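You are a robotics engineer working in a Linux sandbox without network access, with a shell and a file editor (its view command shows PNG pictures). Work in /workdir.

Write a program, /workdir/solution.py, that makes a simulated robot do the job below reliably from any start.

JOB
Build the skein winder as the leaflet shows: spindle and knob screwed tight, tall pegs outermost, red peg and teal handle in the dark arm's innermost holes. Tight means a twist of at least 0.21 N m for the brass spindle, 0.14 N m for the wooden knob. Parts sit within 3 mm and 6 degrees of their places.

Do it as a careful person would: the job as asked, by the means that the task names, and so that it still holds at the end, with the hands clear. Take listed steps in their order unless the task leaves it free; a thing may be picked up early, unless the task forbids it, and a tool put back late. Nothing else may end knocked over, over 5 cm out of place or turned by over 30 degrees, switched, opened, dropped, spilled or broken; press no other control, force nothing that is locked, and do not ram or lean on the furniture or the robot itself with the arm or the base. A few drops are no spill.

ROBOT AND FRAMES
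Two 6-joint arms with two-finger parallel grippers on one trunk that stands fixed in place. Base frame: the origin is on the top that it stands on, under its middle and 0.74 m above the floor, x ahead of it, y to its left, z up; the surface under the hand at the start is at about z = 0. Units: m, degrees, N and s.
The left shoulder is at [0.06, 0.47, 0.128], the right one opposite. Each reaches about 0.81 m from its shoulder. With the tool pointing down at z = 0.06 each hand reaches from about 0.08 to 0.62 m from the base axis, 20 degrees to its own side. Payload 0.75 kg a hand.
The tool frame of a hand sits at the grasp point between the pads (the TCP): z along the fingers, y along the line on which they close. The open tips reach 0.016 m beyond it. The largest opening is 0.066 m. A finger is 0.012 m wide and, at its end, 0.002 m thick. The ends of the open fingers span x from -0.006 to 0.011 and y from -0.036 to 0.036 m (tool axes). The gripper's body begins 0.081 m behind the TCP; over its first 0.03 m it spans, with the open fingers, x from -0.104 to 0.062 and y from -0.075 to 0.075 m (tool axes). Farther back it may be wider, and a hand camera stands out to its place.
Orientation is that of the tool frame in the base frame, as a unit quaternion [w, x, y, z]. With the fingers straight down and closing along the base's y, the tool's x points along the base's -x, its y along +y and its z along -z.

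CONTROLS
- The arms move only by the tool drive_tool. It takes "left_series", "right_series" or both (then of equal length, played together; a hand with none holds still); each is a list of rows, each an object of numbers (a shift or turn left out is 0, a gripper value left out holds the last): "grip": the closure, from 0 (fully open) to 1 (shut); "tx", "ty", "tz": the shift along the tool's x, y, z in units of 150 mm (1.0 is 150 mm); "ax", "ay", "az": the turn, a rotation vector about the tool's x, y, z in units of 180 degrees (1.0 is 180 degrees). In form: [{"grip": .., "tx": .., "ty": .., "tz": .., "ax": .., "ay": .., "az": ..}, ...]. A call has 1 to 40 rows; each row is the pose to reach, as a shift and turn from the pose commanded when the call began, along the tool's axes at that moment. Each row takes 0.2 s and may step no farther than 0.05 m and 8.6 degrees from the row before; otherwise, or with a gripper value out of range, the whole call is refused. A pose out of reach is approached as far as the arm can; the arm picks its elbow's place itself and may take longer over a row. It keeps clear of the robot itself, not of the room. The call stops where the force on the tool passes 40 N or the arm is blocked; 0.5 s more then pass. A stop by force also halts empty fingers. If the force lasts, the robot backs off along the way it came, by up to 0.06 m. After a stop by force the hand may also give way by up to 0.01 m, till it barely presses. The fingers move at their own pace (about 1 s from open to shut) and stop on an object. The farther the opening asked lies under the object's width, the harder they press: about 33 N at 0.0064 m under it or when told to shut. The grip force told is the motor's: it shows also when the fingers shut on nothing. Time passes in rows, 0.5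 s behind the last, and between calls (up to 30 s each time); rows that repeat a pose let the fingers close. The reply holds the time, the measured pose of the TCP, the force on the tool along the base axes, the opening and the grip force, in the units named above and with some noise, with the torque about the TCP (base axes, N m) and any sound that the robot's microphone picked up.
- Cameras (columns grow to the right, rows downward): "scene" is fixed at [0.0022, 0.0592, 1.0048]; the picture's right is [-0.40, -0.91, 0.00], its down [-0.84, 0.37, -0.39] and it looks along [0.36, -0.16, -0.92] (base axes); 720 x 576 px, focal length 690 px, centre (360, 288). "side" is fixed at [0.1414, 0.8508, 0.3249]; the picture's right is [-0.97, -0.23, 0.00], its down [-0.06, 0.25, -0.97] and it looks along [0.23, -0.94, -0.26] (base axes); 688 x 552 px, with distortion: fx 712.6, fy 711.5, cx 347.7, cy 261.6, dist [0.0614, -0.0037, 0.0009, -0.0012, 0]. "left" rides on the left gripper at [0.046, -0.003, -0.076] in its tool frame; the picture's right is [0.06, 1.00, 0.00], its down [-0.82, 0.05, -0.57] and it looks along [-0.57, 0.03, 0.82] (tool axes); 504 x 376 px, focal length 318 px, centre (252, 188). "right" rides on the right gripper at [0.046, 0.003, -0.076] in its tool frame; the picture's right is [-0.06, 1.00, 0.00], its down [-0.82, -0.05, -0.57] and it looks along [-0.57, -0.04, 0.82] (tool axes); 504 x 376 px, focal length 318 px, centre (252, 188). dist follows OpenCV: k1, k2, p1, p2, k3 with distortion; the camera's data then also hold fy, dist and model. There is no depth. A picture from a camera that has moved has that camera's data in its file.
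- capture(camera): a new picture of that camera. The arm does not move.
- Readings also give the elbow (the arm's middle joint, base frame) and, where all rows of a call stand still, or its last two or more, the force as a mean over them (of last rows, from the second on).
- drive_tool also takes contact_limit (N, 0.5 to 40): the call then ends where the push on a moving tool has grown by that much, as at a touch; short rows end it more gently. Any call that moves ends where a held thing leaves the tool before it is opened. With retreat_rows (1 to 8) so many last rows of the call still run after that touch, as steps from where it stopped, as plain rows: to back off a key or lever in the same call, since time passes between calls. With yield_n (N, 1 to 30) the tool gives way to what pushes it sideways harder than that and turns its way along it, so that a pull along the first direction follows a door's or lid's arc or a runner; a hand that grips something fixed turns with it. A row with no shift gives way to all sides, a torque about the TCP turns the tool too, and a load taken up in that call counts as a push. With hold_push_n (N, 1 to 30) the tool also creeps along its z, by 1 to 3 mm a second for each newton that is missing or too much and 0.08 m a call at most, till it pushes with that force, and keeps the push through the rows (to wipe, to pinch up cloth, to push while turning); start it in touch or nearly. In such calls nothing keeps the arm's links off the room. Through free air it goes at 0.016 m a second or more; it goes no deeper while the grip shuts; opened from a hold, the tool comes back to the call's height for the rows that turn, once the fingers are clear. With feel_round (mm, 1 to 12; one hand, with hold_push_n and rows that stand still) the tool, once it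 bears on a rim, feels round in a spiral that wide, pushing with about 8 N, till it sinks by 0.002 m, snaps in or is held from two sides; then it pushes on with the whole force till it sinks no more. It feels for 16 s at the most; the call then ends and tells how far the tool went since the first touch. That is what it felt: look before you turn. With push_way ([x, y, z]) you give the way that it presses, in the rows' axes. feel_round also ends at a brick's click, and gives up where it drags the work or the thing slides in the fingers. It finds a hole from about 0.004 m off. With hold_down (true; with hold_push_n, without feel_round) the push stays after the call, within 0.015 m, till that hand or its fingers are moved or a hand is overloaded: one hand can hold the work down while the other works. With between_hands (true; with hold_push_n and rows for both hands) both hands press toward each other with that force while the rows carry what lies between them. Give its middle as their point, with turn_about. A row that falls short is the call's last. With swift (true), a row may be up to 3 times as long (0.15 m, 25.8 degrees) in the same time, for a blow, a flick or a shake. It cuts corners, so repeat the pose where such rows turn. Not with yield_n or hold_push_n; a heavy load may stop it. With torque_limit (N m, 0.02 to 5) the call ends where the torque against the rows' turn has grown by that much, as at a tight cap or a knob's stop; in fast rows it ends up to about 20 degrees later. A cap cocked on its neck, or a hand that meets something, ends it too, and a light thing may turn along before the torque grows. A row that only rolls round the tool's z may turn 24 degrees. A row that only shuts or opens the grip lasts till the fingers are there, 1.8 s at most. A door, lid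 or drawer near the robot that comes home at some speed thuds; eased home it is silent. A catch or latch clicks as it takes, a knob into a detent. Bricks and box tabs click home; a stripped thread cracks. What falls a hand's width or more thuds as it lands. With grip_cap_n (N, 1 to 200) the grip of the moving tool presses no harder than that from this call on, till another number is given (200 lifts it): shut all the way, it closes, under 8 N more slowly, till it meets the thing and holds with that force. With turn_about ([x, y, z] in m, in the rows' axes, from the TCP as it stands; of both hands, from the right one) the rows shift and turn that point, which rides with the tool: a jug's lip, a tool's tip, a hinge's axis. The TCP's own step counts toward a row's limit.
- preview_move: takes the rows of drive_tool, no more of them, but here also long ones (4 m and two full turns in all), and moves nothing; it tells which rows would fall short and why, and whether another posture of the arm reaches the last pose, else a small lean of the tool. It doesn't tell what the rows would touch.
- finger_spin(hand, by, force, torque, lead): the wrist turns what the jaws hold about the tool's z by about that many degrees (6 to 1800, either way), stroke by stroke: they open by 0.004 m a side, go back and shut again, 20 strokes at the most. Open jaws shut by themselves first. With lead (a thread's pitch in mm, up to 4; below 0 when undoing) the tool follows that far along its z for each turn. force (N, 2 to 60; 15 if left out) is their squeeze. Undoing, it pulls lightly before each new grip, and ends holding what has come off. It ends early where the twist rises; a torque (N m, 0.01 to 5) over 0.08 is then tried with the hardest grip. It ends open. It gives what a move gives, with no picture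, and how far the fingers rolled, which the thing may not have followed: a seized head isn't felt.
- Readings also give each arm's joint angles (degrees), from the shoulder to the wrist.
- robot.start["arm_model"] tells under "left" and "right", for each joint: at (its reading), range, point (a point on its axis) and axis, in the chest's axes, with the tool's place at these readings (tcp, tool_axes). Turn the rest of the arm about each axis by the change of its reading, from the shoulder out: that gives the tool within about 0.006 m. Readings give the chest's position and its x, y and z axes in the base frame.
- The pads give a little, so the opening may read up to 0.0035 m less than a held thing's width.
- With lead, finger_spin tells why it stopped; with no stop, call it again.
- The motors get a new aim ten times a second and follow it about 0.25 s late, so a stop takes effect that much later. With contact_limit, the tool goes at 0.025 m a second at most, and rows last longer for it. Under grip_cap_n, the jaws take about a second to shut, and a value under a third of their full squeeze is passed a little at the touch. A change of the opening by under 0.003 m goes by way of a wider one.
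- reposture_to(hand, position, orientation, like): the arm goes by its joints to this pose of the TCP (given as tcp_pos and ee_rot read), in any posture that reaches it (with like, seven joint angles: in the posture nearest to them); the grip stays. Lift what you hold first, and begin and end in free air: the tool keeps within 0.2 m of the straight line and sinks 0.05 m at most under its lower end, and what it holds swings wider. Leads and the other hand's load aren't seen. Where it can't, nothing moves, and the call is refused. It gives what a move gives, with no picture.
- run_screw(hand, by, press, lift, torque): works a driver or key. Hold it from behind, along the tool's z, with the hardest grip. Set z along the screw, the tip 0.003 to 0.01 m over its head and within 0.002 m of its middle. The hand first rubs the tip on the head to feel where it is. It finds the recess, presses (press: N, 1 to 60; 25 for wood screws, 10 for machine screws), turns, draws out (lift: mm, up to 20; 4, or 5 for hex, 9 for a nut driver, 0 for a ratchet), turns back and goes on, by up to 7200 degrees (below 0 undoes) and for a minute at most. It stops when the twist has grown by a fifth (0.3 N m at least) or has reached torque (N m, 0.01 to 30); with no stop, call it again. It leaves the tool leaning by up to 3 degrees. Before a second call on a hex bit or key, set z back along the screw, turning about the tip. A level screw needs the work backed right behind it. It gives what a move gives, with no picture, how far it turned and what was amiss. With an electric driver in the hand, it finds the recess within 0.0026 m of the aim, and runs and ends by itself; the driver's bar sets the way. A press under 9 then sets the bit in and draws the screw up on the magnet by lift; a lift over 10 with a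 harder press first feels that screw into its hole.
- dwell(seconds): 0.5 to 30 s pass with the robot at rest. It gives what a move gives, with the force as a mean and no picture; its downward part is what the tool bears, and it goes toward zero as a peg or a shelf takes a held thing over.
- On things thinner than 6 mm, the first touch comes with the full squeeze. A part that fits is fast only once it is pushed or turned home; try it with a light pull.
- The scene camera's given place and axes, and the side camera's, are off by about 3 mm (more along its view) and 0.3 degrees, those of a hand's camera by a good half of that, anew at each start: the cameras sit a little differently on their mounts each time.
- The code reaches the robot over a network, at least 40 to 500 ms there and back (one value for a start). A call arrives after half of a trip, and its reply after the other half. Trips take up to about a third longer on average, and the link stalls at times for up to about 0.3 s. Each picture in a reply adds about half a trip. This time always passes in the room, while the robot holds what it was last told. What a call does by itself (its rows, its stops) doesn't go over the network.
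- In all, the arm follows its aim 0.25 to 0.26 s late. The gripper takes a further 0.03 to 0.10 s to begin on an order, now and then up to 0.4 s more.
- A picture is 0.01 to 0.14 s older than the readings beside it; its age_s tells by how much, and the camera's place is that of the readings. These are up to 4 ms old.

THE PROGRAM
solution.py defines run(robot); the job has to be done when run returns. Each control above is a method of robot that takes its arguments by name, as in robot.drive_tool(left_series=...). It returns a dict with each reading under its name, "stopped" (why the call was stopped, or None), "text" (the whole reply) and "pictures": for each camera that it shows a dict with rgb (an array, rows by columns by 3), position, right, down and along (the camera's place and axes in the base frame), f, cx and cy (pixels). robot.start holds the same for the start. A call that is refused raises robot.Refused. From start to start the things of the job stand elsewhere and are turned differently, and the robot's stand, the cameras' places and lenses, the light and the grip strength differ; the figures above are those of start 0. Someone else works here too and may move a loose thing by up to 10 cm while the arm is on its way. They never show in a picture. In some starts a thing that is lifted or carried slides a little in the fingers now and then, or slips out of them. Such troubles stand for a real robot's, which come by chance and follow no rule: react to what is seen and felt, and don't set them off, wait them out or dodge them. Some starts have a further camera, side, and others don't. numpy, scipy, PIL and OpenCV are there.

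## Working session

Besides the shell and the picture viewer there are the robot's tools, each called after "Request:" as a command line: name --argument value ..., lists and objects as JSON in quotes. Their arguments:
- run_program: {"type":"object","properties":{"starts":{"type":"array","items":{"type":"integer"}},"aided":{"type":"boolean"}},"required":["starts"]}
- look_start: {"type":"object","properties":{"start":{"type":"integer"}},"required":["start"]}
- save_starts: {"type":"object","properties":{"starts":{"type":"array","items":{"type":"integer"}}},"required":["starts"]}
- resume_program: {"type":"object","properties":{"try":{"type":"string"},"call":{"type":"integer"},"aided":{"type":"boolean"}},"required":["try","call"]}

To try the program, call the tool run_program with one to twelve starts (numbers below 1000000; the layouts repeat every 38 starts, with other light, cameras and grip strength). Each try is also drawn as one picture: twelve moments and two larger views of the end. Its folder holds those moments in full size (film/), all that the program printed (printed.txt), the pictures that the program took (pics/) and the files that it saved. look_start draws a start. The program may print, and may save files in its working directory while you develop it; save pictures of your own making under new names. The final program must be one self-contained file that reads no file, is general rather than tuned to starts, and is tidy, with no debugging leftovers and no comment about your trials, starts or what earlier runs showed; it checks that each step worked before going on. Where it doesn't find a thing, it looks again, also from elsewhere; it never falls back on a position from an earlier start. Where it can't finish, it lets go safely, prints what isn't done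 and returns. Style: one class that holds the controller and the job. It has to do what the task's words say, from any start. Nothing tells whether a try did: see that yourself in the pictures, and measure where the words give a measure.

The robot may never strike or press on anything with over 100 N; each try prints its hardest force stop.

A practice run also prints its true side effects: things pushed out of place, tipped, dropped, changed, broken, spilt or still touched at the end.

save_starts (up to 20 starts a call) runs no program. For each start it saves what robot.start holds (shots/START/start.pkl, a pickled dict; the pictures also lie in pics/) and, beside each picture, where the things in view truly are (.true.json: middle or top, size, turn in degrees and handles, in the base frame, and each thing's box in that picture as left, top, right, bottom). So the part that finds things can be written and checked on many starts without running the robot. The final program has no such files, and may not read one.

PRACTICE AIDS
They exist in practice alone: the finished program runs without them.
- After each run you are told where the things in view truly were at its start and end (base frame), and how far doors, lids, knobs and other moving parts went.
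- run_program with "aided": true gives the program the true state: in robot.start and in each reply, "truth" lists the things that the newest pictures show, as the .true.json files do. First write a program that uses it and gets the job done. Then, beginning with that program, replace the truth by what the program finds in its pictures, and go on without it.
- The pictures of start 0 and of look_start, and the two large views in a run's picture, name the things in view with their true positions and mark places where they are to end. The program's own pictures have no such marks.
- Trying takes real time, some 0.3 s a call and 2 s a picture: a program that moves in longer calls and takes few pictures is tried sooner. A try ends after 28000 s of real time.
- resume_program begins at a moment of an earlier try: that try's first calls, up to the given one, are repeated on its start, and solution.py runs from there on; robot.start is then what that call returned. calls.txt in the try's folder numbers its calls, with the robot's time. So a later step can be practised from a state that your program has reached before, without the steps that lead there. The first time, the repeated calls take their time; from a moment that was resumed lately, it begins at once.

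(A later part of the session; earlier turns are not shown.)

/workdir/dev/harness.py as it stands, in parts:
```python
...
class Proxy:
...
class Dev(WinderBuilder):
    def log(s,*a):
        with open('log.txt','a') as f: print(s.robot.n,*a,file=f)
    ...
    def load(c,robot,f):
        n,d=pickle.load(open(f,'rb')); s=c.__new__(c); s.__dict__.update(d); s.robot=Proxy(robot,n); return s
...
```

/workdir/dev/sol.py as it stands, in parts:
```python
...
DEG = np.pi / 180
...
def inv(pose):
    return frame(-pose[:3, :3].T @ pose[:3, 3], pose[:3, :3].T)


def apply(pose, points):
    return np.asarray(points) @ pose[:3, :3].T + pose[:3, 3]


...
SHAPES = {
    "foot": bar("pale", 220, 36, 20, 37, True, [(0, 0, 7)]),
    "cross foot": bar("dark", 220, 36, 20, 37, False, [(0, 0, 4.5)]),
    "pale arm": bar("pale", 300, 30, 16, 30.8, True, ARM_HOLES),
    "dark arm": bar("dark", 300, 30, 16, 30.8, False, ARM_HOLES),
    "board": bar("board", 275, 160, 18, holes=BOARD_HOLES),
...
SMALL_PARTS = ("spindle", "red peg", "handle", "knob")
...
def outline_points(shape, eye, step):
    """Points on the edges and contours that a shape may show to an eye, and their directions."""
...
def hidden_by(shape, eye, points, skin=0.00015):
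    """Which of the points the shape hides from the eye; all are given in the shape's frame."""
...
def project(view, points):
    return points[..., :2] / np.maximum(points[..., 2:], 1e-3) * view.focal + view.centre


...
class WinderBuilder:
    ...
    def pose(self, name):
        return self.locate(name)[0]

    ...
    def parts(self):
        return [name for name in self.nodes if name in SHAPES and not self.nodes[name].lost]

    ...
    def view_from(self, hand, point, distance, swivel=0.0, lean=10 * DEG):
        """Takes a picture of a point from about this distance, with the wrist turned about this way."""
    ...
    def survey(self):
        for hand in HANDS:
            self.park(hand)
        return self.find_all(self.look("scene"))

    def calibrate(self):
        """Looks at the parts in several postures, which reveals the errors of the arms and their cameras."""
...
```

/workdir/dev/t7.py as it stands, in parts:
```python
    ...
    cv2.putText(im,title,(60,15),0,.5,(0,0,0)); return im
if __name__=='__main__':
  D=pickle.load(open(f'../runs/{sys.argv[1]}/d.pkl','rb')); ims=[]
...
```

```bash
cd /workdir; cat src/c_find.py src/d_move.py
```

```text
    # ------------------------------------------------------------ finding things anew

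    def covered(self, view, names):
        """The pixels that these parts fill."""
        mask, others = np.zeros(view.blind.shape, np.uint8), self.others_in(view)
        for name in names:
            cloud = SHAPES[name].cloud
            seen = apply(others[name], cloud if SHAPES[name].profile is not None
                         else np.vstack([cloud, cloud * [1, 1, 0]]))
            seen = seen[seen[:, 2] > 0.02]
            if len(seen):
                cv2.fillConvexPoly(mask, cv2.convexHull(project(view, seen).round().astype(np.int32)), 1)
        return cv2.dilate(mask, np.ones((3, 3)))

    def free_colour(self, view, name):
        """Where the part's colour shows and no other known part accounts for it."""
        known = [other for other in self.parts() if other != name and (other != "board" or name in BARS)]
        return self.colour_map(view, SHAPES[name].colour) * (1 - self.covered(view, known))

    def strange(self, view, name):
        """Where the picture shows neither the table nor another known part."""
        known = [other for other in self.parts() if other != name]
        return (1 - self.colour_map(view, "table")) * (1 - self.covered(view, known))

    def large_guesses(self, view, name):
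        """The likeliest poses of a bar, the board or the leaflet, by colour inside and none around."""
        shape, camera, sheet = SHAPES[name], inv(self.pose(view.camera)), name == "leaflet"
        match = cv2.GaussianBlur(self.free_colour(view, name), (0, 0), 3 if sheet else 1)
        places = grid((*TABLE[0], 0), (*TABLE[1], 0), 0.012 if sheet else 0.006)
        if not sheet:
            middle = project(view, apply(camera, places + [0, 0, shape.top]))
            places = places[sample(cv2.dilate(match, np.ones((5, 5))), np.clip(middle[:, None], -9, 9999))[:, 0] > 0.4]
        core, found = shape.core[::len(shape.core) // 30 + 1], []
        for yaw in np.arange(-9, 10, 3) * DEG if sheet else np.arange(-90, 90, 3) * DEG:
            rest = turn("z", yaw) @ shape.rests[0]
            points = apply(camera, places)[:, None] + apply(rest, np.vstack([core, shape.halo])) @ camera[:3, :3].T
            if len(places):
                values = sample(match, np.clip(project(view, points), -9, 9999), 0.1)
                score = values[:, :len(core)].mean(1) - values[:, len(core):].mean(1)
                found += [(score[k], frame(places[k]) @ rest) for k in np.argsort(-score)[:30]]
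        guesses = []
        for score, pose in sorted(found, key=lambda item: -item[0]):
            if score > 0.15 and len(guesses) < 4 and all(np.linalg.norm((pose - p)[:3, 3]) > 0.03 for p in guesses):
                guesses.append(pose)
        return guesses

    def small_guesses(self, view, name):
        """Poses in which a small part might rest, at the likeliest spots of its colour."""
        shape, camera = SHAPES[name], self.pose(view.camera)
        match, middle = self.free_colour(view, name), shape.core.mean(0)
        size = shape.side * view.focal / camera[2, 3]
        if name == "knob":
            darker = cv2.morphologyEx(view.tone[..., 0], cv2.MORPH_BLACKHAT, np.ones((int(3 * size) | 1,) * 2))
            match = match * np.clip(darker / 0.3, 0, 1)
        around = np.maximum(match, self.strange(view, name))
        spots = cv2.GaussianBlur(match, (0, 0), 0.5 * size) - cv2.GaussianBlur(around, (0, 0), 1.8 * size)
        pixels = peaks(spots, 40, int(3 * size) | 1)
        places = back_project(view, camera, pixels, middle[2])
        inside = ((places[:, :2] > TABLE[0]) & (places[:, :2] < TABLE[1])).all(1)
        guesses = []
        for pixel in pixels[inside][:5 if name == "knob" else 3]:
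            for rest in shape.rests:
                for yaw in np.arange(0, 360, 360 if abs(rest[2, 2]) > 0.9 else 30) * DEG:
                    pose = turn("z", yaw) @ rest
                    centre = apply(pose, middle)
                    floor = self.floor_at(back_project(view, camera, pixel[None], centre[2] + 0.018)[0])
                    place = back_project(view, camera, pixel[None], centre[2] + floor)[0]
                    guesses.append(shift(*(place - centre)[:2], floor) @ pose)
        return guesses

    def floor_at(self, point):
        if "board" not in self.parts():
            return 0.0
        x, y, _ = np.abs(apply(inv(self.pose("board")), point))
        return SHAPES["board"].top if x < SHAPES["board"].end and y < SHAPES["board"].side else 0.0

    def find(self, view, name):
        """Searches a whole picture for a part that rests anywhere, and enters it if it is there."""
        shape = SHAPES[name]
        large = shape.profile is None
        camera, motion = self.locate(view.camera)
        others, best = self.others_in(view), None
        match = self.free_colour(view, name) if large else self.strange(view, name)
        for pose in self.large_guesses(view, name) if large else self.small_guesses(view, name):
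            about = frame(apply(pose, shape.core.mean(0)))
            sigma = spread((6, 6, 0.1), (0.05, 0.05, 2)) if large else spread((3, 3, 0.2), (0.3, 0.3, 12))
            if name == "leaflet":
                sigma = spread((8, 8, 3), (0.5, 2, 2))
            change, shake = adjoint(inv(pose) @ about) * sigma, adjoint(inv(pose)) @ motion
            fit = self.fit(view, name, inv(camera) @ pose, change @ change.T + shake @ self.covariance @ shake.T,
                           others)
            if fit is None or fit.share < 0.4:
                continue
            hull = cv2.convexHull(project(view, apply(fit.pose, shape.cloud)).round().astype(np.int32))
            inside = cv2.fillConvexPoly(np.zeros(match.shape, np.uint8), hull, 1)
            ring = cv2.dilate(inside, np.ones((11, 11))) > cv2.dilate(inside, np.ones((3, 3)))
            fit.merit = fit.score * (1 - 0.8 * match[ring].mean())
            self.noted(view, name, fit)
            if best is None or fit.merit > best[0].merit:
                best = fit, pose, about, sigma
        if best is None or best[0].merit < GOOD_FIT + 0.1:
            return False
        fit, pose, about, sigma = best
        self.add(name, None, pose, np.zeros(6))
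        self.nodes[name].lost = False
        self.loosen(name, about, sigma * [2, 2, 1, 1, 1, 1])
        self.fuse(view.camera, name, fit)
        return True

    def stock_board(self, view):
        """Enters the washers and tall pegs, which stand at the board's two ends."""
        white, seen = self.colour_map(view, "white", 1), inv(self.pose(view.camera)) @ self.pose("board")
        washers = np.array(list(WASHERS.values())) * MM
        ends = [sample(white, project(view, apply(seen, washers * [way, 1, 1] + [0, 0.008, 0.003]))).sum()
                for way in (1, -1)]
        if ends[1] > ends[0]:
            self.add("board", None, self.pose("board") @ turn("z", np.pi), spread((4, 4, 0.1), (0.05, 0.05, 1)))
        for name, place in {**WASHERS, **TALL_PEGS}.items():
            self.add(name, "board", frame(np.array(place) * MM), spread(0.5, 0.5))

    def find_all(self, view):
        """Searches a picture for every thing whose place is not known; tells which are still missing."""
        for name in ("leaflet", "board") + BARS[::-1] + tuple(WASHERS) + tuple(TALL_PEGS) + SMALL_PARTS:
            new = name not in self.nodes
            if name in self.parts() or new and (name in WASHERS or name in TALL_PEGS):
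                continue
            if self.find(view, name) and new and name == "board":
                self.stock_board(view)
        return [name for name in SHAPES if name not in self.parts()]

    # ------------------------------------------------------------ moving

    def tool(self, hand):
        return self.pose(hand + " tool")

    def joints_for(self, hand, tool):
        """The true joint angles at which the tool has this pose."""
        return arm_joints(inv(self.pose(hand + " base")) @ tool @ inv(self.nodes[hand + " tool"].local))

    def digest(self, hand, reply, aim=None):
        """Takes in a reply; without an aim, the robot has made the measured pose its commanded one."""
        arm, self.reply = self.arms[hand], reply
        before = arm.reading
        for side in HANDS:
            self.read(side)
        moved = twist_of(inv(before) @ arm.reading)
        self.drift(hand, np.linalg.norm(moved[:3]) + 0.1 * np.linalg.norm(moved[3:]))
        self.halted = reply["stopped"] or "out of reach" in reply["text"] and "it is out of reach"
        if aim is None or self.halted:
            aim, arm.way = arm.reading, np.zeros(6)
        arm.aim = aim

    def drive(self, hand, aims, step=0.035, rest=0, grip=None, **options):
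        """Drives through commanded poses in short rows; tells whether it got through."""
        arm = self.arms[hand]
        rows = []
        for start, end in itertools.pairwise([arm.aim, *aims]):
            way = twist_of(inv(start) @ end)
            count = int(max(np.linalg.norm(way[:3]) / step, np.linalg.norm(way[3:]) / (8 * DEG))) + 1
            rows += [blend(start, end, (k + 1) / count) for k in range(count)]
        rows += rows[-1:] * rest
        while rows:
            twists = [twist_of(inv(arm.aim) @ row) for row in rows[:40]]
            count = next((k for k, twist in enumerate(twists) if np.linalg.norm(twist[3:]) > 2.6), len(twists))
            series = [dict(zip(("tx", "ty", "tz", "ax", "ay", "az"), (twist / ROW_UNITS).tolist()),
                           **({} if grip is None else {"grip": grip})) for twist in twists[:count]]
            self.digest(hand, self.robot.drive_tool(**{hand + "_series": series}, **options), rows[count - 1])
            if self.halted:
                return False
            rows = rows[count:]
        return True

    def follow(self, hand, path, kick=0.4, gain=1.0, **options):
        """Takes the true tool along a path of joint angles, allowing for the joints' friction."""
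        arm = self.arms[hand]
        last = self.joints_for(hand, self.tool(hand))
        aim, aims = arm_joints(inv(frame(SHOULDER[hand])) @ arm.aim), []
        for joints in path:
            change = wrap(joints - last)
            way = np.where(np.abs(change) > 0.07 * DEG, np.sign(change), arm.way)
            aim = aim + gain * change + (way - arm.way) * DEAD_BAND * kick
            arm.way, last = way, joints
            aims.append(frame(SHOULDER[hand]) @ arm_frames(aim)[-1])
        return self.drive(hand, aims, **options)

    def line(self, hand, goal, step=0.02, **options):
        """Moves the tool straight to a pose."""
        start = self.tool(hand)
        way = twist_of(inv(start) @ goal)
        count = int(max(np.linalg.norm(way[:3]) / step, np.linalg.norm(way[3:]) / (5 * DEG))) + 1
        return self.follow(hand, [self.joints_for(hand, blend(start, goal, (k + 1) / count)) for k in range(count)],
                           **options)

    def settle(self, hand, goal, point=(0, 0, 0), within=0.5 * MM, height=1.5 * MM, tries=10):
        """Corrects the tool until a point that it carries is where it would be at the goal."""
        for attempt in range(tries + 1):
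            tool = self.tool(hand)
            miss = apply(goal, point) - apply(tool, point)
            askew = np.linalg.norm(twist_of(inv(tool) @ goal)[3:])
            if np.hypot(*miss[:2]) < within and abs(miss[2]) < height and askew < within / MM * 1.2 * DEG:
                return True
            if attempt < tries:
                self.follow(hand, [self.joints_for(hand, goal)], kick=0.33 * 0.9 ** attempt)
        return False

    def set_fingers(self, hand, opening, **options):
        grip = float(np.clip(1 - opening / FULL_OPENING, 0, 1))
        self.drive(hand, [self.arms[hand].aim], rest=1, grip=grip, **options)

    # ------------------------------------------------------------ keeping clear

    def obstacles(self, hand, skip=()):
        """Points on everything that this hand and its load must not touch."""
        other = HANDS[hand == "left"]
        skip = {*skip, self.arms[hand].holds}
        return np.vstack([self.fixtures, apply(self.tool(other), np.vstack([piece.points for piece in PALM]))]
                         + [apply(self.pose(name), SHAPES[name].cloud) for name in self.parts() if name not in skip])

    def reach(self, hand, tool):
        """The joint angles for a tool pose, or None if the arm cannot take it with room to spare."""
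        joints = self.joints_for(hand, tool)
        if (joints < JOINT_LOW).any() or (joints > JOINT_HIGH).any() or self.elbow_out(hand, joints):
            return None
        return joints

    @staticmethod
    def elbow_out(hand, joints):
        """Whether the upper arm leans out over the side of the table."""
        return np.sin(joints[1]) * np.sin(joints[0]) * np.sign(SHOULDER[hand][1]) > 0.21

    def clearance(self, tool, opening, points, load=None):
        """The room around the hand; the fingers and the load, given as (shape, pose in the tool), need less."""
        local = apply(inv(tool), points)
        local = local[((local - [0, 0, -0.07]) ** 2).sum(1) < 0.26 ** 2]
        palm = apply(tool, np.vstack([piece.points for piece in PALM]))
        room = [0.06, palm[:, 2].min(), palm[:, 1].min() - TABLE[0][1] + 0.01]
        if len(local):
            room += [distance_to(piece, local) for piece in PALM]
            room += [distance_to(piece, local - [0, side * opening / 2, 0]) + 0.008
                     for side in FINGERS for piece in FINGERS[side]]
        if load:
            shape, place = load
            body = apply(tool @ place, shape.box.points)
            room += [distance_to(shape.box, apply(inv(tool @ place), points)) + 0.008, body[:, 1].min() - TABLE[0][1]]
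        return min(room)

    def load_of(self, hand):
        name = self.arms[hand].holds
        return name and (SHAPES[name], self.nodes[name].local)

    def lowest(self, hand, tool):
        """The height of the lowest point of the fingers and their load."""
        load = self.load_of(hand)
        below = [apply(tool @ load[1], load[0].box.points)[:, 2].min()] if load else []
        return min([apply(tool, [0, 0, FINGER_TIP])[2], *below])

    def raised(self, hand, tool, rise):
        """The tool lifted, and drawn in or let out as far as the arm's reach demands."""
        outward = np.r_[(tool[:3, 3] - SHOULDER[hand])[:2], 0]
        outward /= np.linalg.norm(outward)
        for move in sorted(np.arange(-0.16, 0.17, 0.02), key=abs):
            pose = frame(outward * move + [0, 0, rise]) @ tool
            if self.reach(hand, pose) is not None:
                return pose
        return shift(z=rise) @ tool

    def route(self, hand, goal, rises, swing):
        """Joint angles for going up, across and down; swing pushes the middle of the way outward."""
        start = self.tool(hand)
        tops = [self.raised(hand, pose, rise) for pose, rise in zip((start, goal), rises)]
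        legs = [[self.joints_for(hand, blend(low, top, share)) for share in np.linspace(0, 1, int(rise / 0.025) + 2)]
                for low, top, rise in zip((start, goal), tops, rises)]
        first, last = legs[0][-1], legs[1][-1]
        shares = np.linspace(0, 1, int(np.max(np.abs(last - first) * [0.5, 0.5, 0.4, 0.2, 0.2, 0.2]) / 0.025) + 3)
        across = [first + (last - first) * s + swing * np.sin(np.pi * s) * np.array([0, 1, -1.3, 0, 0.3, 0])
                  for s in shares[1:-1]]
        return legs[0][1:] + across + legs[1][::-1]

    def travel(self, hand, goal, opening=None):
        """Takes the tool to a pose in free air by the lowest way that keeps well clear of everything."""
        arm, points, load = self.arms[hand], self.obstacles(hand), self.load_of(hand)
        base, width = self.pose(hand + " base"), max(arm.opening, opening or 0)
        ends = (self.tool(hand), goal)

        def room_at(tool):
            return min(self.clearance(tool, width, points, load), self.lowest(hand, tool) + 0.008)

        spare, best = [room_at(pose) for pose in ends], None
        floors = [self.lowest(hand, pose) for pose in ends]
        for level, swing in itertools.product(min(floors) + np.arange(0, 0.25, 0.03), (0, 0.25)):
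            path = self.route(hand, goal, [max(level - floor, 0) for floor in floors], swing)
            margin = 0.0
            for joints in path:
                tool = base @ arm_frames(joints)[-1]
                need = min(0.035, *(room - 0.003 + 0.25 * np.linalg.norm((tool - pose)[:3, 3])
                                    for room, pose in zip(spare, ends)))
                margin = min(margin, room_at(tool) - need, -0.03 * self.elbow_out(hand, joints))
            if best is None or margin > best[0] + 0.002:
                best = margin, path
            if margin >= 0:
                break
        grip = None if opening is None else 1 - min(opening / FULL_OPENING, 1)
        if not self.follow(hand, best[1], rest=1, grip=grip):
            raise Setback(f"the {hand} arm was stopped on its way: {self.halted}")
        self.settle(hand, goal, within=3 * MM, height=4 * MM, tries=2)

    def park(self, hand):
        goal = pointing(SHOULDER[hand] + [0.2, 0.03, 0.14], 0)
        if np.linalg.norm((self.tool(hand) - goal)[:3, 3]) > 0.03:
            self.travel(hand, goal, None if self.arms[hand].holds else FULL_OPENING)

    def view_from(self, hand, point, distance, swivel=0.0, lean=10 * DEG):
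        """Takes a picture of a point from about this distance, with the wrist turned about this way."""
        outward, points, best = heading(point - SHOULDER[hand]), self.obstacles(hand), None
        ray = np.array([-0.36, 0, 0.93])
        for yaw, tilt, more in itertools.product(np.arange(-120, 121, 30) * DEG, np.arange(-15, 61, 15) * DEG,
                                                 (0, 0.05, 0.1, 0.17)):
            cost = abs(yaw - swivel) * 0.5 + abs(tilt - lean) + 6 * more
            tool = pointing(point, outward + yaw, tilt) @ frame(-ray * (distance + more) - LENS[hand])
            if (best is None or cost < best[0]) and self.reach(hand, tool) is not None:
                room = min(self.clearance(tool, FULL_OPENING, points, self.load_of(hand)), self.lowest(hand, tool))
                if room > 0.035:
                    best = cost, tool
        if best is None:
            return None
        self.travel(hand, best[1], None if self.arms[hand].holds else FULL_OPENING)
        return self.look(hand)
```

```bash
cd /workdir; cat src/e_skill.py src/f_job.py dev/harness.py dev/dbg.py dev/lg dev/mk.py; cat solution.py
```

```text
    # ------------------------------------------------------------ picking and placing

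    def stance(self, hand, tool, opening, points, rise, load=None):
        """The cost of working at a tool pose and of rising from it, or None if that cannot be done."""
        joints = self.reach(hand, tool) if tool[2, 2] < -0.45 else None
        if joints is None or self.reach(hand, shift(z=rise) @ tool) is None:
            return None
        room = min(self.clearance(shift(z=up) @ tool, opening, points, load if up else None) for up in (0, rise))
        if room < 0.006:
            return None
        return (3 * max(0, 1 - room / 0.035) ** 2 + 0.25 * abs(joints[5]) + 0.2 * abs(joints[3])
                + 2 * max(0, 0.6 - joints[4]) + 2 * max(0, 0.7 - joints[2]) + 0.5 * (1 + tool[2, 2]))

    def best_spin(self, hand, name, pose, hold, points, opening, carried):
        """Of the turns that leave a part looking the same, the one that suits the arm best, with its cost."""
        options = []
        for spin in np.arange(0, 360, 180 if name in BARS else 15) * DEG:
            tool = pose @ turn("z", spin) @ hold
            if abs(tool[2, 1]) < 0.1:
                cost = self.stance(hand, tool, opening, points, 0.04, (SHAPES[name], inv(hold)) if carried else None)
                options += [] if cost is None else [(cost, spin)]
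        return min(options, default=(np.inf, 0))

    def plan_pick(self, name, target, skip=()):
        """The hand and the grasp, in the part's frame, that suit both picking it up and putting it there."""
        best, width = (np.inf, None, None), 2 * SHAPES[name].side
        for hand in HANDS:
            here, there = self.obstacles(hand, [name]), self.obstacles(hand, [name, *skip])
            for cost, hold in holds_on(name):
                pick, spin = self.best_spin(hand, name, self.pose(name), hold, here, width + PICK_GAP, False)
                if cost + pick < best[0]:
                    cost += pick + self.best_spin(hand, name, target, hold, there, width + RELEASE_GAP, True)[0]
                    best = min(best, (cost, hand, turn("z", spin) @ hold), key=lambda item: item[0])
        return best[1:]

    def pick(self, hand, name, grasp):
        width = 2 * SHAPES[name].side
        self.park(HANDS[hand == "left"])
        back = self.pose(name) @ grasp @ shift(z=-0.055)
        self.travel(hand, back if self.reach(hand, back) is not None else shift(z=0.04) @ self.pose(name) @ grasp,
                    FULL_OPENING)
        if not self.look(hand).seen.get(name):
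            raise Setback(f"the {name} is not where it was")
        self.set_fingers(hand, width + PICK_GAP)
        for away, within in ((0.028, 1.5), (0.008, 1.0), (0, 0.6)):
            goal = self.pose(name) @ grasp @ shift(z=-away)
            self.line(hand, goal)
            self.settle(hand, goal, within=within * MM, height=1.2 * MM + away / 4, tries=5)
        self.set_fingers(hand, 0)
        self.take_hold(hand, name, grasp)
        self.line(hand, shift(z=0.035) @ self.tool(hand), step=0.01, rest=1)
        if abs(self.arms[hand].opening - width + 0.001) > 0.004:
            raise Setback(f"the {name} is not in the hand")

    def take_hold(self, hand, name, grasp):
        """The shut fingers have centred the part and squared it to themselves."""
        self.arms[hand].holds = name
        self.attach(name, hand + " tool")
        node = self.nodes[name]
        across = node.local[:3, :3] @ grasp[:3, 1]
        node.local = screw(np.r_[0, 0, 0, np.cross(across, [0, 1, 0])]) @ node.local
        node.local = shift(y=-apply(node.local, grasp[:3, 3])[1]) @ node.local
        self.loosen(name, self.tool(hand), spread((0.4, 0.15, 0.5), (0.4, 0.6, 0.3)), keep=(1, 0, 1, 0, 1, 0))

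    def goal_for(self, name, parent, place, lift=0.0):
        """The tool pose that puts the held part so far above its place."""
        return self.pose(parent) @ place @ shift(z=lift) @ inv(self.nodes[name].local)

    def offset_of(self, name, parent, place):
        return inv(self.pose(parent) @ place) @ self.pose(name)

    def carry(self, hand, name, parent, place, depth, skip=()):
        """Brings the held part over its place and tells that place, turned as suits the arm."""
        cost, spin = self.best_spin(hand, name, self.pose(parent) @ place, inv(self.nodes[name].local),
                                    self.obstacles(hand, skip), 2 * SHAPES[name].side + RELEASE_GAP, True)
        if np.isinf(cost):
            raise Setback(f"there is no room for the {name}")
        place = place @ turn("z", spin)
        self.travel(hand, self.goal_for(name, parent, place, depth + 0.02))
        return place

    def line_up(self, hand, name, parent, place, depth):
        """Comes down in small steps, each of which corrects the sideways miss, to just above the place."""
        tip = self.nodes[name].local[:3, 3]
        self.line(hand, self.goal_for(name, parent, place, depth + 0.011))
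        for _ in range(12):
            x, y, z = self.offset_of(name, parent, place)[:3, 3]
            if z - depth < 0.0035 and np.hypot(x, y) < 0.6 * MM:
                return
            lift = max(z - depth - 0.002, min(z - depth, 0.002), 0.001)
            self.follow(hand, [self.joints_for(hand, self.goal_for(name, parent, place, depth + lift))], 0.3, 0.8)

    def press(self, hand, force, seconds=1.6, **options):
        """Pushes straight down with a force."""
        way = (self.tool(hand)[:3, :3].T @ [0, 0, -1]).tolist()
        rows = {hand + "_series": [{"tz": 0.0}] * int(seconds / 0.2)}
        self.digest(hand, self.robot.drive_tool(**rows, hold_push_n=force, push_way=way, **options))

    def let_go(self, hand, name, parent):
        self.set_fingers(hand, 2 * SHAPES[name].side + RELEASE_GAP)
        self.arms[hand].holds = None
        self.attach(name, parent)

    def withdraw(self, hand, distance=0.045):
        self.line(hand, self.raised(hand, self.tool(hand), distance), step=0.01, rest=1)

    # ------------------------------------------------------------ the job

    def start_job(self):
        self.fixtures = np.vstack([column(0, 0, 0.025, 0.5), column(0, 0, 0.045, 0.05)]
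                                  + [column(*SHOULDER[hand][:2], 0.095, 0.06) for hand in HANDS])

    def survey(self):
        for hand in HANDS:
            self.park(hand)
        return self.find_all(self.look("scene"))

    def calibrate(self):
        """Looks at the parts in several postures, which reveals the errors of the arms and their cameras."""
        for hand, names in (("left", ("pale arm", "cross foot", "foot", "cross foot", "pale arm")),
                            ("right", ("board", "foot", "board", "foot", "board"))):
            views = ((0.3, 0, 10), (0.22, 80, 0), (0.2, 0, 35), (0.2, -80, 15), (0.17, 0, 0))
            for name, (distance, swivel, lean) in zip(names, views):
                self.view_from(hand, self.pose(name)[:3, 3], distance, swivel * DEG, lean * DEG)
            self.park(hand)

    def choose_site(self):
        """Where to build: clear of other things and within easy reach of both arms."""
        sites = grid((0.17, -0.14), (0.42, 0.14), 0.01)
        left, right = (np.linalg.norm(sites - SHOULDER[hand][:2], axis=1) for hand in HANDS)
        strain = 0.05 * np.maximum(right - 0.47, 0) + 0.1 * np.maximum(left - 0.55, 0)
        sites, strain = (values[(right < 0.54) & (left < 0.62)] for values in (sites, strain))
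        clouds = {name: apply(self.pose(name), SHAPES[name].cloud) for name in self.parts() if name != "foot"}
        clouds["fixtures"] = self.fixtures
        best = (-np.inf,)
        for yaw in np.arange(0, 180, 10) * DEG:
            rooms = {}
            for name, cloud in clouds.items():
                cloud = cloud[cloud[:, 2] < 0.16]
                cloud = cloud[np.unique(np.round(cloud[:, :2] / 0.008) @ [1, 1000], return_index=True)[1]]
                local = np.abs((cloud[:, :2] - sites[:, None]) @ turn("z", yaw)[:2, :2])
                boxes = [(0.11, 0.018)] + [(0.018, 0.11)] * (name != "cross foot")
                if name not in (*BARS, "board", "spindle"):
                    boxes = [(0.158, 0.023), (0.023, 0.158)]
                rooms[name] = np.min([np.linalg.norm(np.maximum(local - box, 0), axis=2).min(1) for box in boxes], 0)
            merit = sum(-np.maximum(0.03 - room, 0) ** 2 / 0.03 for room in rooms.values()) - strain
            k = merit.argmax()
            best = max(best, (merit[k], shift(*sites[k]) @ turn("z", yaw)), key=lambda item: item[0])
        return best[1]


def run(robot):
    WinderBuilder(robot).build()
from dbg import *
import os, traceback
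class Proxy:
    def __init__(s,r,n=0): s._r=r; s.start=r.start; s.Refused=r.Refused; s.n=n; s.truth={}; s.f=open('calls.log','w'); s.last=None
    def __getattr__(s,k):
        def f(**kw):
            s.n+=1; r=getattr(s._r,k)(**kw); s.last=r
            for t in (r.get('truth') or []): s.truth.setdefault(t['name'],[]).append(t)
            a={x:(len(v) if x.endswith('series') else v) for x,v in kw.items()}
            s.f.write(f"{s.n} {k} {a} :: {r.get('text','')[:1500] if k!='capture' else ''}\n"); s.f.flush()
            return r
        return f
class Dev(WinderBuilder):
    def log(s,*a):
        with open('log.txt','a') as f: print(s.robot.n,*a,file=f)
    def noted(s,view,name,fit):
        if not hasattr(view,'fits'): view.fits={}
        if fit is not None and name in s.nodes and not s.nodes[name].lost: fit.sur=s.surprise(view.camera,name,fit)
        view.fits[name]=fit
    def look(s,camera):
        before={n:s.pose(n) for n in s.parts()}; t0=s.pose(camera if camera=='scene' else camera+' tool')
        v=super().look(camera); d=(s.pose(camera if camera=='scene' else camera+' tool')-t0)[:3,3]/MM
        s.log('LOOK',camera,d.round(1),' '.join(f"{n[:2]+n[-1]}{'' if v.seen.get(n) else '!' if v.seen.get(n) is False else '?'}:{f.score:.2f}/{getattr(f,'sur',0):.0f}" for n,f in getattr(v,'fits',{}).items() if f))
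        cv2.imwrite(f'o_{s.robot.n:04d}_{camera}.jpg',draw(s,v,1 if camera=='scene' else 1.5))
        return v
    def settle(s,hand,goal,point=(0,0,0),within=.5*MM,height=1.5*MM,tries=10):
        n=s.robot.n; r=super().settle(hand,goal,point,within,height,tries); t=s.tool(hand)
        if within<2*MM: s.log(' settle',hand[0],s.robot.n-n,r,((apply(t,point)-apply(goal,point))/MM).round(1),(twist_of(inv(goal)@t)[3:]/DEG).round(1))
        return r
    def drive(s,hand,aims,**k):
        r=super().drive(hand,aims,**k)
        if not r: s.log('STOP',s.reply['stopped'])
        return r
    def save(s,tag):
        d={k:v for k,v in s.__dict__.items() if k!='robot'}; d['reply']={k:v for k,v in s.reply.items() if k!='pictures'}
        pickle.dump((s.robot.n,d),open(f'state_{tag}.pkl','wb')); s.log('SAVED',tag)
    @classmethod
    def load(c,robot,f):
        n,d=pickle.load(open(f,'rb')); s=c.__new__(c); s.__dict__.update(d); s.robot=Proxy(robot,n); return s
    def state(s,hand,tag=''):
        r=s.reply; n=s.arms[hand].holds
        s.log(tag,'F',r[hand+'_ft_force'],'T',r[hand+'_ft_torque'],'w',r[hand+'_gripper_width'],r[hand+'_finger_force'],'lag',((s.arms[hand].aim-s.arms[hand].reading)[:3,3]/MM).round(1),r['stopped'] or '')
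    def off(s,name,parent,place,tag=''):
        t=twist_of(s.offset_of(name,parent,place)); s.log(tag,name,'off',(t[:3]/MM).round(1),(t[3:]/DEG).round(1)); return t
    def text(s,tag=''):
        s.log(tag,' | '.join(l for l in s.reply['text'].split('\n') if not l.startswith(('left_','right_','chest','t:'))))
    def call(s,hand,fn,/,**k):
        s.digest(hand,getattr(s.robot,fn)(**k)); s.text(fn); s.state(hand)
import sys; sys.path.insert(0,'/workdir/dev')
from sol import *
import sol, pickle, json, time
np.set_printoptions(precision=2,suppress=True,linewidth=200)
NAME={'winder foot':'foot','peg board':'board','brass spindle':'spindle','wooden knob':'knob','teal handle':'handle'}
def tpose(t):
    n=NAME.get(t['name'],t['name']); c=t['centre']
    if n=='board': return frame([c[0],c[1],0])@turn('z',(t['yaw']+90)*DEG)
    return frame([c[0],c[1],c[2]-t['size'][2]/2])@turn('z',t['yaw']*DEG)
def draw(b,view,sc=1.5,names=None,gam=.7):
    im=(255*(view.rgb[...,::-1]/255)**gam).astype(np.uint8); im[view.blind>0,0]=140
    im=cv2.resize(im,None,fx=sc,fy=sc,interpolation=cv2.INTER_CUBIC)
    O=b.others_in(view); seen=getattr(view,'seen',{})
    for n,p in O.items():
        if names and n not in names: continue
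        s=b.in_sight(view,n,p,O)
        if s is None: continue
        col={True:(0,200,0),False:(0,0,255),None:(255,0,255)}[seen.get(n)]
        for u in s.pixels: cv2.circle(im,tuple(np.round(((u+.5)*sc-.5)*16).astype(int).tolist()),9,col,-1,cv2.LINE_AA,4)
    return im
#!/bin/bash
# lg RUN [from] : compact log
cd /workdir/runs/$1*/ && grep -v ' settle' log.txt | sed -E 's/(left|right) joints allow a turn about the tool.s z of: \[[^]]*\]( \| )?//; s/ +/ /g' | awk -v f=${2:-0} -v t=${3:-99999} '$1>=f && $1<=t' | cut -c1-${W:-220}
import glob
s=''.join(open(f).read() for f in sorted(glob.glob('/workdir/src/*.py')))
open('/workdir/dev/sol.py','w').write(s)
import sys; sys.path.insert(0,'/workdir/dev')
from harness import *
def put_in(b,n,par,place,depth,skip,misses):
    hand,g=b.plan_pick(n,b.pose(par)@place,skip); b.log(n,hand,g[:3,3],g[:3,2])
    b.pick(hand,n,g); b.look(hand)
    place=b.carry(hand,n,par,place,depth+.01,skip)
    for k,miss in enumerate(misses):
        b.look(hand)
        b.line_up(hand,n,par,place@shift(*np.array(miss)*MM),depth); b.off(n,par,place,'lined'); t0=b.reply['t']
        b.press(hand,8,.6,feel_round=4); b.text(f"{b.reply['t']-t0:.0f}s"); b.state(hand); t=b.off(n,par,place,'felt')
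        if k>=len(misses)-3 and t[2]<depth-.005: break
        b.line(hand,shift(z=.028)@b.tool(hand),step=.008,rest=1)
        b.loosen('foot',b.pose('foot'),spread((2,2,0),(0,0,1)))
    return hand,place
def run(robot):
    b=Dev(Proxy(robot))
    b.log('missing',b.survey()); b.calibrate(); b.save('cal')
    site=b.choose_site()
    hand,g=b.plan_pick('foot',site); b.pick(hand,'foot',g)
    place=b.carry(hand,'foot',None,site,0)
    b.line(hand,b.goal_for('foot',None,place,.003)); b.line(hand,b.goal_for('foot',None,place,-.003))
    b.let_go(hand,'foot',None); b.put('foot',place); b.loosen('foot',place,spread((2,2,.05),(.02,.02,1)),0); b.withdraw(hand); b.look(hand)
    n='cross foot'
    hand,place=put_in(b,n,'foot',turn('z',np.pi/2),.01,['foot'],[(0,0),(1.5,0),(0,1.5),(-1.5,-1.5),(0,0),(0,0),(0,0)])
    b.let_go(hand,n,'foot'); b.loosen('foot',b.pose('foot'),spread((2,2,0),(0,0,1))); b.put(n,b.pose('foot')@place); b.loosen(n,b.pose(n),spread(.4,.3),0); b.withdraw(hand); b.look(hand); b.off(n,'foot',place)
    n='spindle'; par='cross foot'
    hand,place=put_in(b,n,par,shift(z=.006),.014,['foot',par],[(0,0),(1.5,0),(0,2.5),(-1.5,-1.5),(0,0),(0,0),(0,0)])
    b.call(hand,'finger_spin',hand=hand,by=360,lead=1.25,torque=.3); b.off(n,par,place); b.look(hand)
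    b.call(hand,'finger_spin',hand=hand,by=1500,lead=1.25,torque=.3); b.off(n,par,place)
    b.let_go(hand,n,par); b.loosen('foot',b.pose('foot'),spread((2,2,0),(0,0,5))); b.loosen(n,b.pose(n),spread(2,1)); b.withdraw(hand); b.look(hand); b.off(n,par,place)
```

View /workdir/start0/pics/000_scene.png

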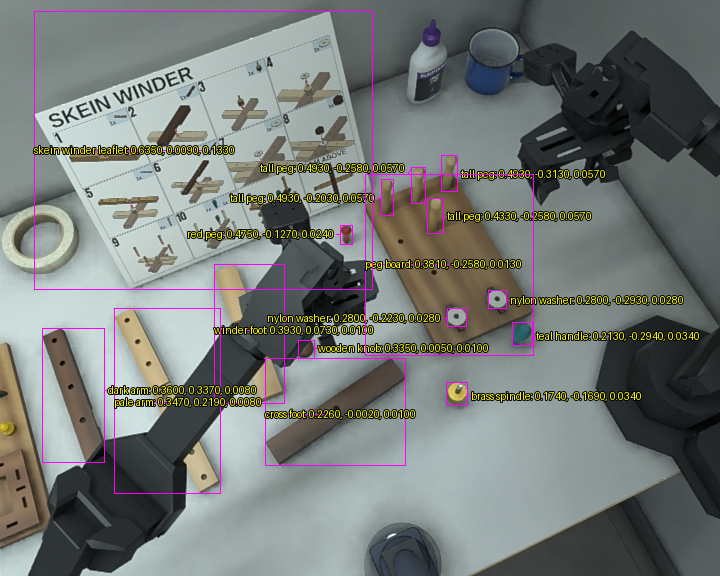

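```bash
cd /workdir; python3 - <<'E'
import json
for s in (0,7,19,3,2):
    d=json.load(open(f'shots/{s}/pics/000_scene.true.json'))
    d=d if isinstance(d,list) else d.get('things',d)
    for t in d:
        if s==0 and t['name'] in('brass spindle','wooden knob','red peg','teal handle','tall peg','nylon washer') or (s,t['name']) in ((7,'brass spindle'),(19,'red peg'),(3,'teal handle'),(2,'wooden knob')): print(s,{k:v for k,v in t.items() if k!='box'})
E
cat > solution.py <<'E'
import sys; sys.path.insert(0,'/workdir/dev')
from harness import *
def run(robot):
    b=Dev(Proxy(robot))
    b.log('missing',b.survey()); b.calibrate(); out=[]
    for n in SMALL_PARTS+('tall peg 1','tall peg 3','first washer'):
        if n not in b.parts(): continue
        for dist,sw,lean in ((.15,0,-15),(.15,60,15),(.15,0,45)):
            p=apply(b.pose(n),SHAPES[n].core.mean(0))
            try: v=b.view_from('right',p,dist,sw*DEG,lean*DEG)
            except Setback as e: b.log(e); continue
            if v is not None: out.append((n,v.rgb.astype(np.uint8),b.pose(v.camera),v.focal,v.centre,b.pose(n)))
    pickle.dump((out,{n:b.pose(n) for n in b.parts()}),open('close.pkl','wb'))
E
cd dev; python3 mk.py
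```

```text
0 {'name': 'nylon washer', 'centre': [0.28, -0.223, 0.028], 'size': [0.028, 0.028, 0.003], 'yaw': -90.0, 'tilt': 0, 'foot_top_z': [0.026, 0.029]}
0 {'name': 'nylon washer', 'centre': [0.28, -0.293, 0.028], 'size': [0.028, 0.028, 0.003], 'yaw': -90.0, 'tilt': 0, 'foot_top_z': [0.026, 0.029]}
0 {'name': 'tall peg', 'centre': [0.493, -0.203, 0.057], 'size': [0.018, 0.018, 0.099], 'yaw': -90.0, 'tilt': 0, 'foot_top_z': [0.007, 0.106]}
0 {'name': 'tall peg', 'centre': [0.493, -0.258, 0.057], 'size': [0.018, 0.018, 0.099], 'yaw': -90.0, 'tilt': 0, 'foot_top_z': [0.007, 0.106]}
0 {'name': 'tall peg', 'centre': [0.493, -0.313, 0.057], 'size': [0.018, 0.018, 0.099], 'yaw': -90.0, 'tilt': 0, 'foot_top_z': [0.007, 0.106]}
0 {'name': 'tall peg', 'centre': [0.433, -0.258, 0.057], 'size': [0.018, 0.018, 0.099], 'yaw': -90.0, 'tilt': 0, 'foot_top_z': [0.007, 0.106]}
0 {'name': 'red peg', 'centre': [0.475, -0.127, 0.024], 'size': [0.018, 0.018, 0.048], 'yaw': -28.0, 'tilt': 0, 'foot_top_z': [0.0, 0.048]}
0 {'name': 'teal handle', 'centre': [0.213, -0.294, 0.034], 'size': [0.024, 0.024, 0.067], 'yaw': 7.0, 'tilt': 0, 'foot_top_z': [0.0, 0.067]}
0 {'name': 'brass spindle', 'centre': [0.174, -0.169, 0.034], 'size': [0.028, 0.027, 0.069], 'yaw': 167.0, 'tilt': 0, 'foot_top_z': [0.0, 0.069]}
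0 {'name': 'wooden knob', 'centre': [0.335, 0.005, 0.01], 'size': [0.03, 0.03, 0.02], 'yaw': 71.0, 'tilt': 0, 'foot_top_z': [0.0, 0.02]}
7 {'name': 'brass spindle', 'centre': [0.298, -0.421, 0.014], 'size': [0.028, 0.027, 0.069], 'yaw': 179.0, 'tilt': 90, 'foot_top_z': [-0.005, 0.032]}
19 {'name': 'red peg', 'centre': [0.257, -0.415, 0.007], 'size': [0.018, 0.018, 0.048], 'yaw': 34.0, 'tilt': 86, 'foot_top_z': [-0.006, 0.02]}
3 {'name': 'teal handle', 'centre': [0.289, -0.021, 0.011], 'size': [0.024, 0.024, 0.067], 'yaw': -4.0, 'tilt': 82, 'foot_top_z': [-0.008, 0.03]}
2 {'name': 'wooden knob', 'centre': [0.189, -0.377, 0.01], 'size': [0.03, 0.03, 0.02], 'yaw': 55.0, 'tilt': 180, 'foot_top_z': [0.0, 0.02]}
```

Request:
run_program --starts '[7,2,19,3]' --aided true

```text
start 7: the program ran to its end; ended at 220 s after 76 calls; force stops 0; side effects: none; picture: runs/016_start7/film.png
truly, at the start (base frame, m): winder foot middle [0.316, -0.033, 0.01], turned -82.0 degrees; cross foot middle [0.198, 0.062, 0.01], turned -108.0 degrees; nylon washer middle [0.234, -0.245, 0.028], turned -90.0 degrees; nylon washer middle [0.233, -0.315, 0.028], turned -90.0 degrees; pale arm middle [0.222, 0.221, 0.008], turned 4.0 degrees; dark arm middle [0.358, 0.356, 0.008], turned 1.0 degrees; tall peg middle [0.447, -0.225, 0.057], turned -90.0 degrees; tall peg middle [0.446, -0.28, 0.057], turned -90.0 degrees; tall peg middle [0.446, -0.335, 0.057], turned -90.0 degrees; tall peg middle [0.386, -0.28, 0.057], turned -90.0 degrees; red peg middle [0.398, -0.095, 0.024], turned 159.0 degrees; teal handle middle [0.131, -0.305, 0.034], turned -110.0 degrees; brass spindle middle [0.298, -0.421, 0.014], turned 179.0 degrees; wooden knob middle [0.136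, -0.217, 0.01], turned 17.0 degrees; slotted arch middle [0.393, 0.477, 0.035], turned -90.0 degrees; yellow bird middle [0.338, 0.503, 0.04], turned -90.0 degrees
truly, at the end (base frame, m): winder foot middle [0.316, -0.033, 0.01], turned -82.0 degrees; cross foot middle [0.198, 0.062, 0.01], turned -108.0 degrees; nylon washer middle [0.234, -0.245, 0.028], turned -90.0 degrees; nylon washer middle [0.233, -0.315, 0.028], turned -90.0 degrees; pale arm middle [0.222, 0.221, 0.008], turned 4.0 degrees; dark arm middle [0.358, 0.356, 0.008], turned 1.0 degrees; tall peg middle [0.447, -0.225, 0.057], turned -90.0 degrees; tall peg middle [0.446, -0.28, 0.057], turned -90.0 degrees; tall peg middle [0.446, -0.335, 0.057], turned -90.0 degrees; tall peg middle [0.386, -0.28, 0.057], turned -90.0 degrees; red peg middle [0.398, -0.095, 0.024], turned 159.0 degrees; teal handle middle [0.131, -0.305, 0.034], turned -110.0 degrees; brass spindle middle [0.298, -0.421, 0.014], turned 179.0 degrees; wooden knob middle [0.136, -0.217, 0.01], turned 17.0 degrees; peg board middle [0.334, -0.28, 0.013], turned -90.0 degrees; yellow bird middle [0.338, 0.503, 0.04], turned -90.0 degrees

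start 2: the program ran to its end; ended at 241 s after 80 calls; force stops 0; side effects: none; picture: runs/016_start2/film.png
truly, at the start (base frame, m): winder foot middle [0.314, 0.039, 0.01], turned -14.0 degrees; cross foot middle [0.446, 0.172, 0.01], turned -13.0 degrees; nylon washer middle [0.187, -0.212, 0.028], turned -77.0 degrees; nylon washer middle [0.203, -0.28, 0.028], turned -77.0 degrees; pale arm middle [0.38, 0.363, 0.008], turned 0.0 degrees; dark arm middle [0.346, 0.279, 0.008], turned 9.0 degrees; tall peg middle [0.391, -0.145, 0.057], turned -77.0 degrees; tall peg middle [0.403, -0.199, 0.057], turned -77.0 degrees; tall peg middle [0.415, -0.252, 0.057], turned -77.0 degrees; tall peg middle [0.344, -0.212, 0.057], turned -77.0 degrees; red peg middle [0.472, -0.447, 0.024], turned 69.0 degrees; teal handle middle [0.33, -0.075, 0.034], turned 144.0 degrees; brass spindle middle [0.257, -0.074, 0.034], turned 50.0 degrees; wooden knob middle [0.189, -0.377, 0.01], turned 55.0 degrees; peg board middle [0.293, -0.224, 0.013], turned -77.0 degrees; skein winder leaflet middle [0.611, -0.107, 0.133], turned -89.0 degrees
truly, at the end (base frame, m): winder foot middle [0.314, 0.039, 0.01], turned -14.0 degrees; cross foot middle [0.446, 0.172, 0.01], turned -13.0 degrees; nylon washer middle [0.187, -0.212, 0.028], turned -77.0 degrees; nylon washer middle [0.203, -0.28, 0.028], turned -77.0 degrees; pale arm middle [0.38, 0.363, 0.008], turned 0.0 degrees; dark arm middle [0.346, 0.279, 0.008], turned 9.0 degrees; tall peg middle [0.391, -0.145, 0.057], turned -77.0 degrees; tall peg middle [0.403, -0.199, 0.057], turned -77.0 degrees; tall peg middle [0.415, -0.252, 0.057], turned -77.0 degrees; tall peg middle [0.344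, -0.212, 0.057], turned -77.0 degrees; red peg middle [0.472, -0.447, 0.024], turned 69.0 degrees; teal handle middle [0.33, -0.075, 0.034], turned 144.0 degrees; brass spindle middle [0.257, -0.074, 0.034], turned 50.0 degrees; wooden knob middle [0.189, -0.377, 0.01], turned 55.0 degrees; peg board middle [0.293, -0.224, 0.013], turned -77.0 degrees; roof frame middle [0.298, 0.477, 0.025], turned -90.0 degrees

start 19: the program ran to its end; ended at 228 s after 80 calls; force stops 0; side effects: none; picture: runs/016_start19/film.png
truly, at the start (base frame, m): winder foot middle [0.424, 0.021, 0.01], turned -129.0 degrees; cross foot middle [0.288, 0.155, 0.01], turned 0.0 degrees; nylon washer middle [0.205, -0.285, 0.028], turned -73.0 degrees; nylon washer middle [0.225, -0.352, 0.028], turned -73.0 degrees; pale arm middle [0.397, 0.215, 0.008], turned -4.0 degrees; dark arm middle [0.437, 0.328, 0.008], turned -15.0 degrees; tall peg middle [0.404, -0.205, 0.057], turned -73.0 degrees; tall peg middle [0.42, -0.257, 0.057], turned -73.0 degrees; tall peg middle [0.435, -0.31, 0.057], turned -73.0 degrees; tall peg middle [0.362, -0.275, 0.057], turned -73.0 degrees; red peg middle [0.257, -0.415, 0.007], turned 34.0 degrees; teal handle middle [0.262, -0.053, 0.034], turned 149.0 degrees; brass spindle middle [0.605, -0.344, 0.034], turned -36.0 degrees; wooden knob middle [0.202, -0.124, 0.01], turned -160.0 degrees; yellow bird middle [0.388, 0.503, 0.04], turned -90.0 degrees; slotted arch middle [0.443, 0.477, 0.035], turned -90.0 degrees
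truly, at the end (base frame, m): winder foot middle [0.424, 0.021, 0.01], turned -129.0 degrees; cross foot middle [0.288, 0.155, 0.01], turned 0.0 degrees; nylon washer middle [0.205, -0.285, 0.028], turned -73.0 degrees; nylon washer middle [0.225, -0.352, 0.028], turned -73.0 degrees; pale arm middle [0.397, 0.215, 0.008], turned -4.0 degrees; dark arm middle [0.437, 0.328, 0.008], turned -15.0 degrees; tall peg middle [0.404, -0.205, 0.057], turned -73.0 degrees; tall peg middle [0.42, -0.257, 0.057], turned -73.0 degrees; tall peg middle [0.435, -0.31, 0.057], turned -73.0 degrees; tall peg middle [0.362, -0.275, 0.057], turned -73.0 degrees; red peg middle [0.257, -0.415, 0.007], turned 34.0 degrees; teal handle middle [0.262, -0.053, 0.034], turned 149.0 degrees; brass spindle middle [0.605, -0.344, 0.034], turned -36.0 degrees; wooden knob middle [0.202, -0.124, 0.01], turned -160.0 degrees; peg board middle [0.312, -0.29, 0.013], turned -73.0 degrees; roof frame middle [0.298, 0.477, 0.025], turned -90.0 degrees

start 3: the program ran to its end; ended at 248 s after 83 calls; force stops 0; side effects: none; picture: runs/016_start3/film.png
truly, at the start (base frame, m): winder foot middle [0.368, -0.023, 0.01], turned -90.0 degrees; cross foot middle [0.466, 0.08, 0.01], turned 106.0 degrees; nylon washer middle [0.28, -0.223, 0.028], turned -90.0 degrees; nylon washer middle [0.28, -0.293, 0.028], turned -90.0 degrees; pale arm middle [0.216, 0.075, 0.008], turned -96.0 degrees; dark arm middle [0.279, 0.329, 0.008], turned -14.0 degrees; tall peg middle [0.493, -0.203, 0.057], turned -90.0 degrees; tall peg middle [0.493, -0.258, 0.057], turned -90.0 degrees; tall peg middle [0.493, -0.313, 0.057], turned -90.0 degrees; tall peg middle [0.433,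 -0.258, 0.057], turned -90.0 degrees; red peg middle [0.091, -0.211, 0.024], turned 106.0 degrees; teal handle middle [0.289, -0.021, 0.011], turned -4.0 degrees; brass spindle middle [0.537, -0.375, 0.034], turned 143.0 degrees; wooden knob middle [0.26, -0.122, 0.01], turned 154.0 degrees; yellow bird middle [0.388, 0.503, 0.04], turned -90.0 degrees; slotted arch middle [0.443, 0.477, 0.035], turned -90.0 degrees
truly, at the end (base frame, m): winder foot middle [0.368, -0.023, 0.01], turned -90.0 degrees; cross foot middle [0.466, 0.08, 0.01], turned 106.0 degrees; nylon washer middle [0.28, -0.223, 0.028], turned -90.0 degrees; nylon washer middle [0.28, -0.293, 0.028], turned -90.0 degrees; pale arm middle [0.12, 0.062, 0.008], turned -91.0 degrees; dark arm middle [0.279, 0.329, 0.008], turned -14.0 degrees; tall peg middle [0.493, -0.203, 0.057], turned -90.0 degrees; tall peg middle [0.493, -0.258, 0.057], turned -90.0 degrees; tall peg middle [0.493, -0.313, 0.057], turned -90.0 degrees; tall peg middle [0.433, -0.258, 0.057], turned -90.0 degrees; red peg middle [0.091, -0.211, 0.024], turned 106.0 degrees; teal handle middle [0.289, -0.021, 0.011], turned -4.0 degrees; brass spindle middle [0.537, -0.375, 0.034], turned 143.0 degrees; wooden knob middle [0.26, -0.122, 0.01], turned 154.0 degrees; peg board middle [0.381, -0.258, 0.013], turned -90.0 degrees; roof frame middle [0.298, 0.477, 0.025], turned -90.0 degrees
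```

```bash
cd /workdir/dev; cat > zoom.py <<'E'
from dbg import *
def crop(rec,shape=None,S=420):
    n,rgb,cam,f,c,pose=rec; shape=shape or SHAPES[n]
    v=SimpleNamespace(focal=f,centre=c); P=inv(cam)@pose
    mid=apply(P,[0,0,shape.top/2]); ax=P[:3,2]
    z=mid/np.linalg.norm(mid); up=ax-z*(ax@z); up/=np.linalg.norm(up); x=np.cross(-up,z)
    R=np.stack([x,-up,z],1); span=max(shape.top*np.linalg.norm(np.cross(ax,z))+2*shape.side*abs(ax@z),2*shape.side)+.012
    F=S/span*np.linalg.norm(mid)
    uu,vv=np.meshgrid(np.arange(S),np.arange(S)); rays=np.stack([(uu-S/2)/F,(vv-S/2)/F,np.ones((S,S))],-1)@R.T
    px=project(v,rays).astype(np.float32)
    im=cv2.remap(rgb,px,None,cv2.INTER_CUBIC); im=(255*(im[...,::-1]/255)**.65).astype(np.uint8).copy()
    eye=inv(P)[:3,3]; e,_=outline_points(shape,eye,.002); e=e[~hidden_by(shape,eye,e)]
    q=apply(P,e)@R; q=q[:,:2]/q[:,2:]*F+S/2
    for u in q: cv2.circle(im,tuple(np.round(u*16).astype(int).tolist()),12,(0,255,0),-1,cv2.LINE_AA,4)
    cv2.putText(im,f'{S/span/1000:.1f}px/mm el{np.degrees(np.arcsin(-ax@z)):.0f}',(2,12),0,.4,(0,0,255))
    return im
if __name__=='__main__':
    ims=[]
    for a in sys.argv[1:]:
        s,n,k=a.split(':'); recs=[r for r in pickle.load(open(f'/workdir/runs/016_start{s}/close.pkl','rb'))[0] if r[0].startswith(n)]
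        ims.append(crop(recs[int(k)]))
    while len(ims)%3: ims.append(ims[0]*0)
    cv2.imwrite('v.png',np.vstack([np.hstack(ims[i:i+3]) for i in range(0,len(ims),3)]))
E
python3 zoom.py 7:sp:0 7:sp:1 7:sp:2 2:sp:2 2:kn:0 2:kn:2; grep -h missing /workdir/runs/016*/log.txt
```

```text
3 missing []
3 missing []
3 missing []
3 missing []
```

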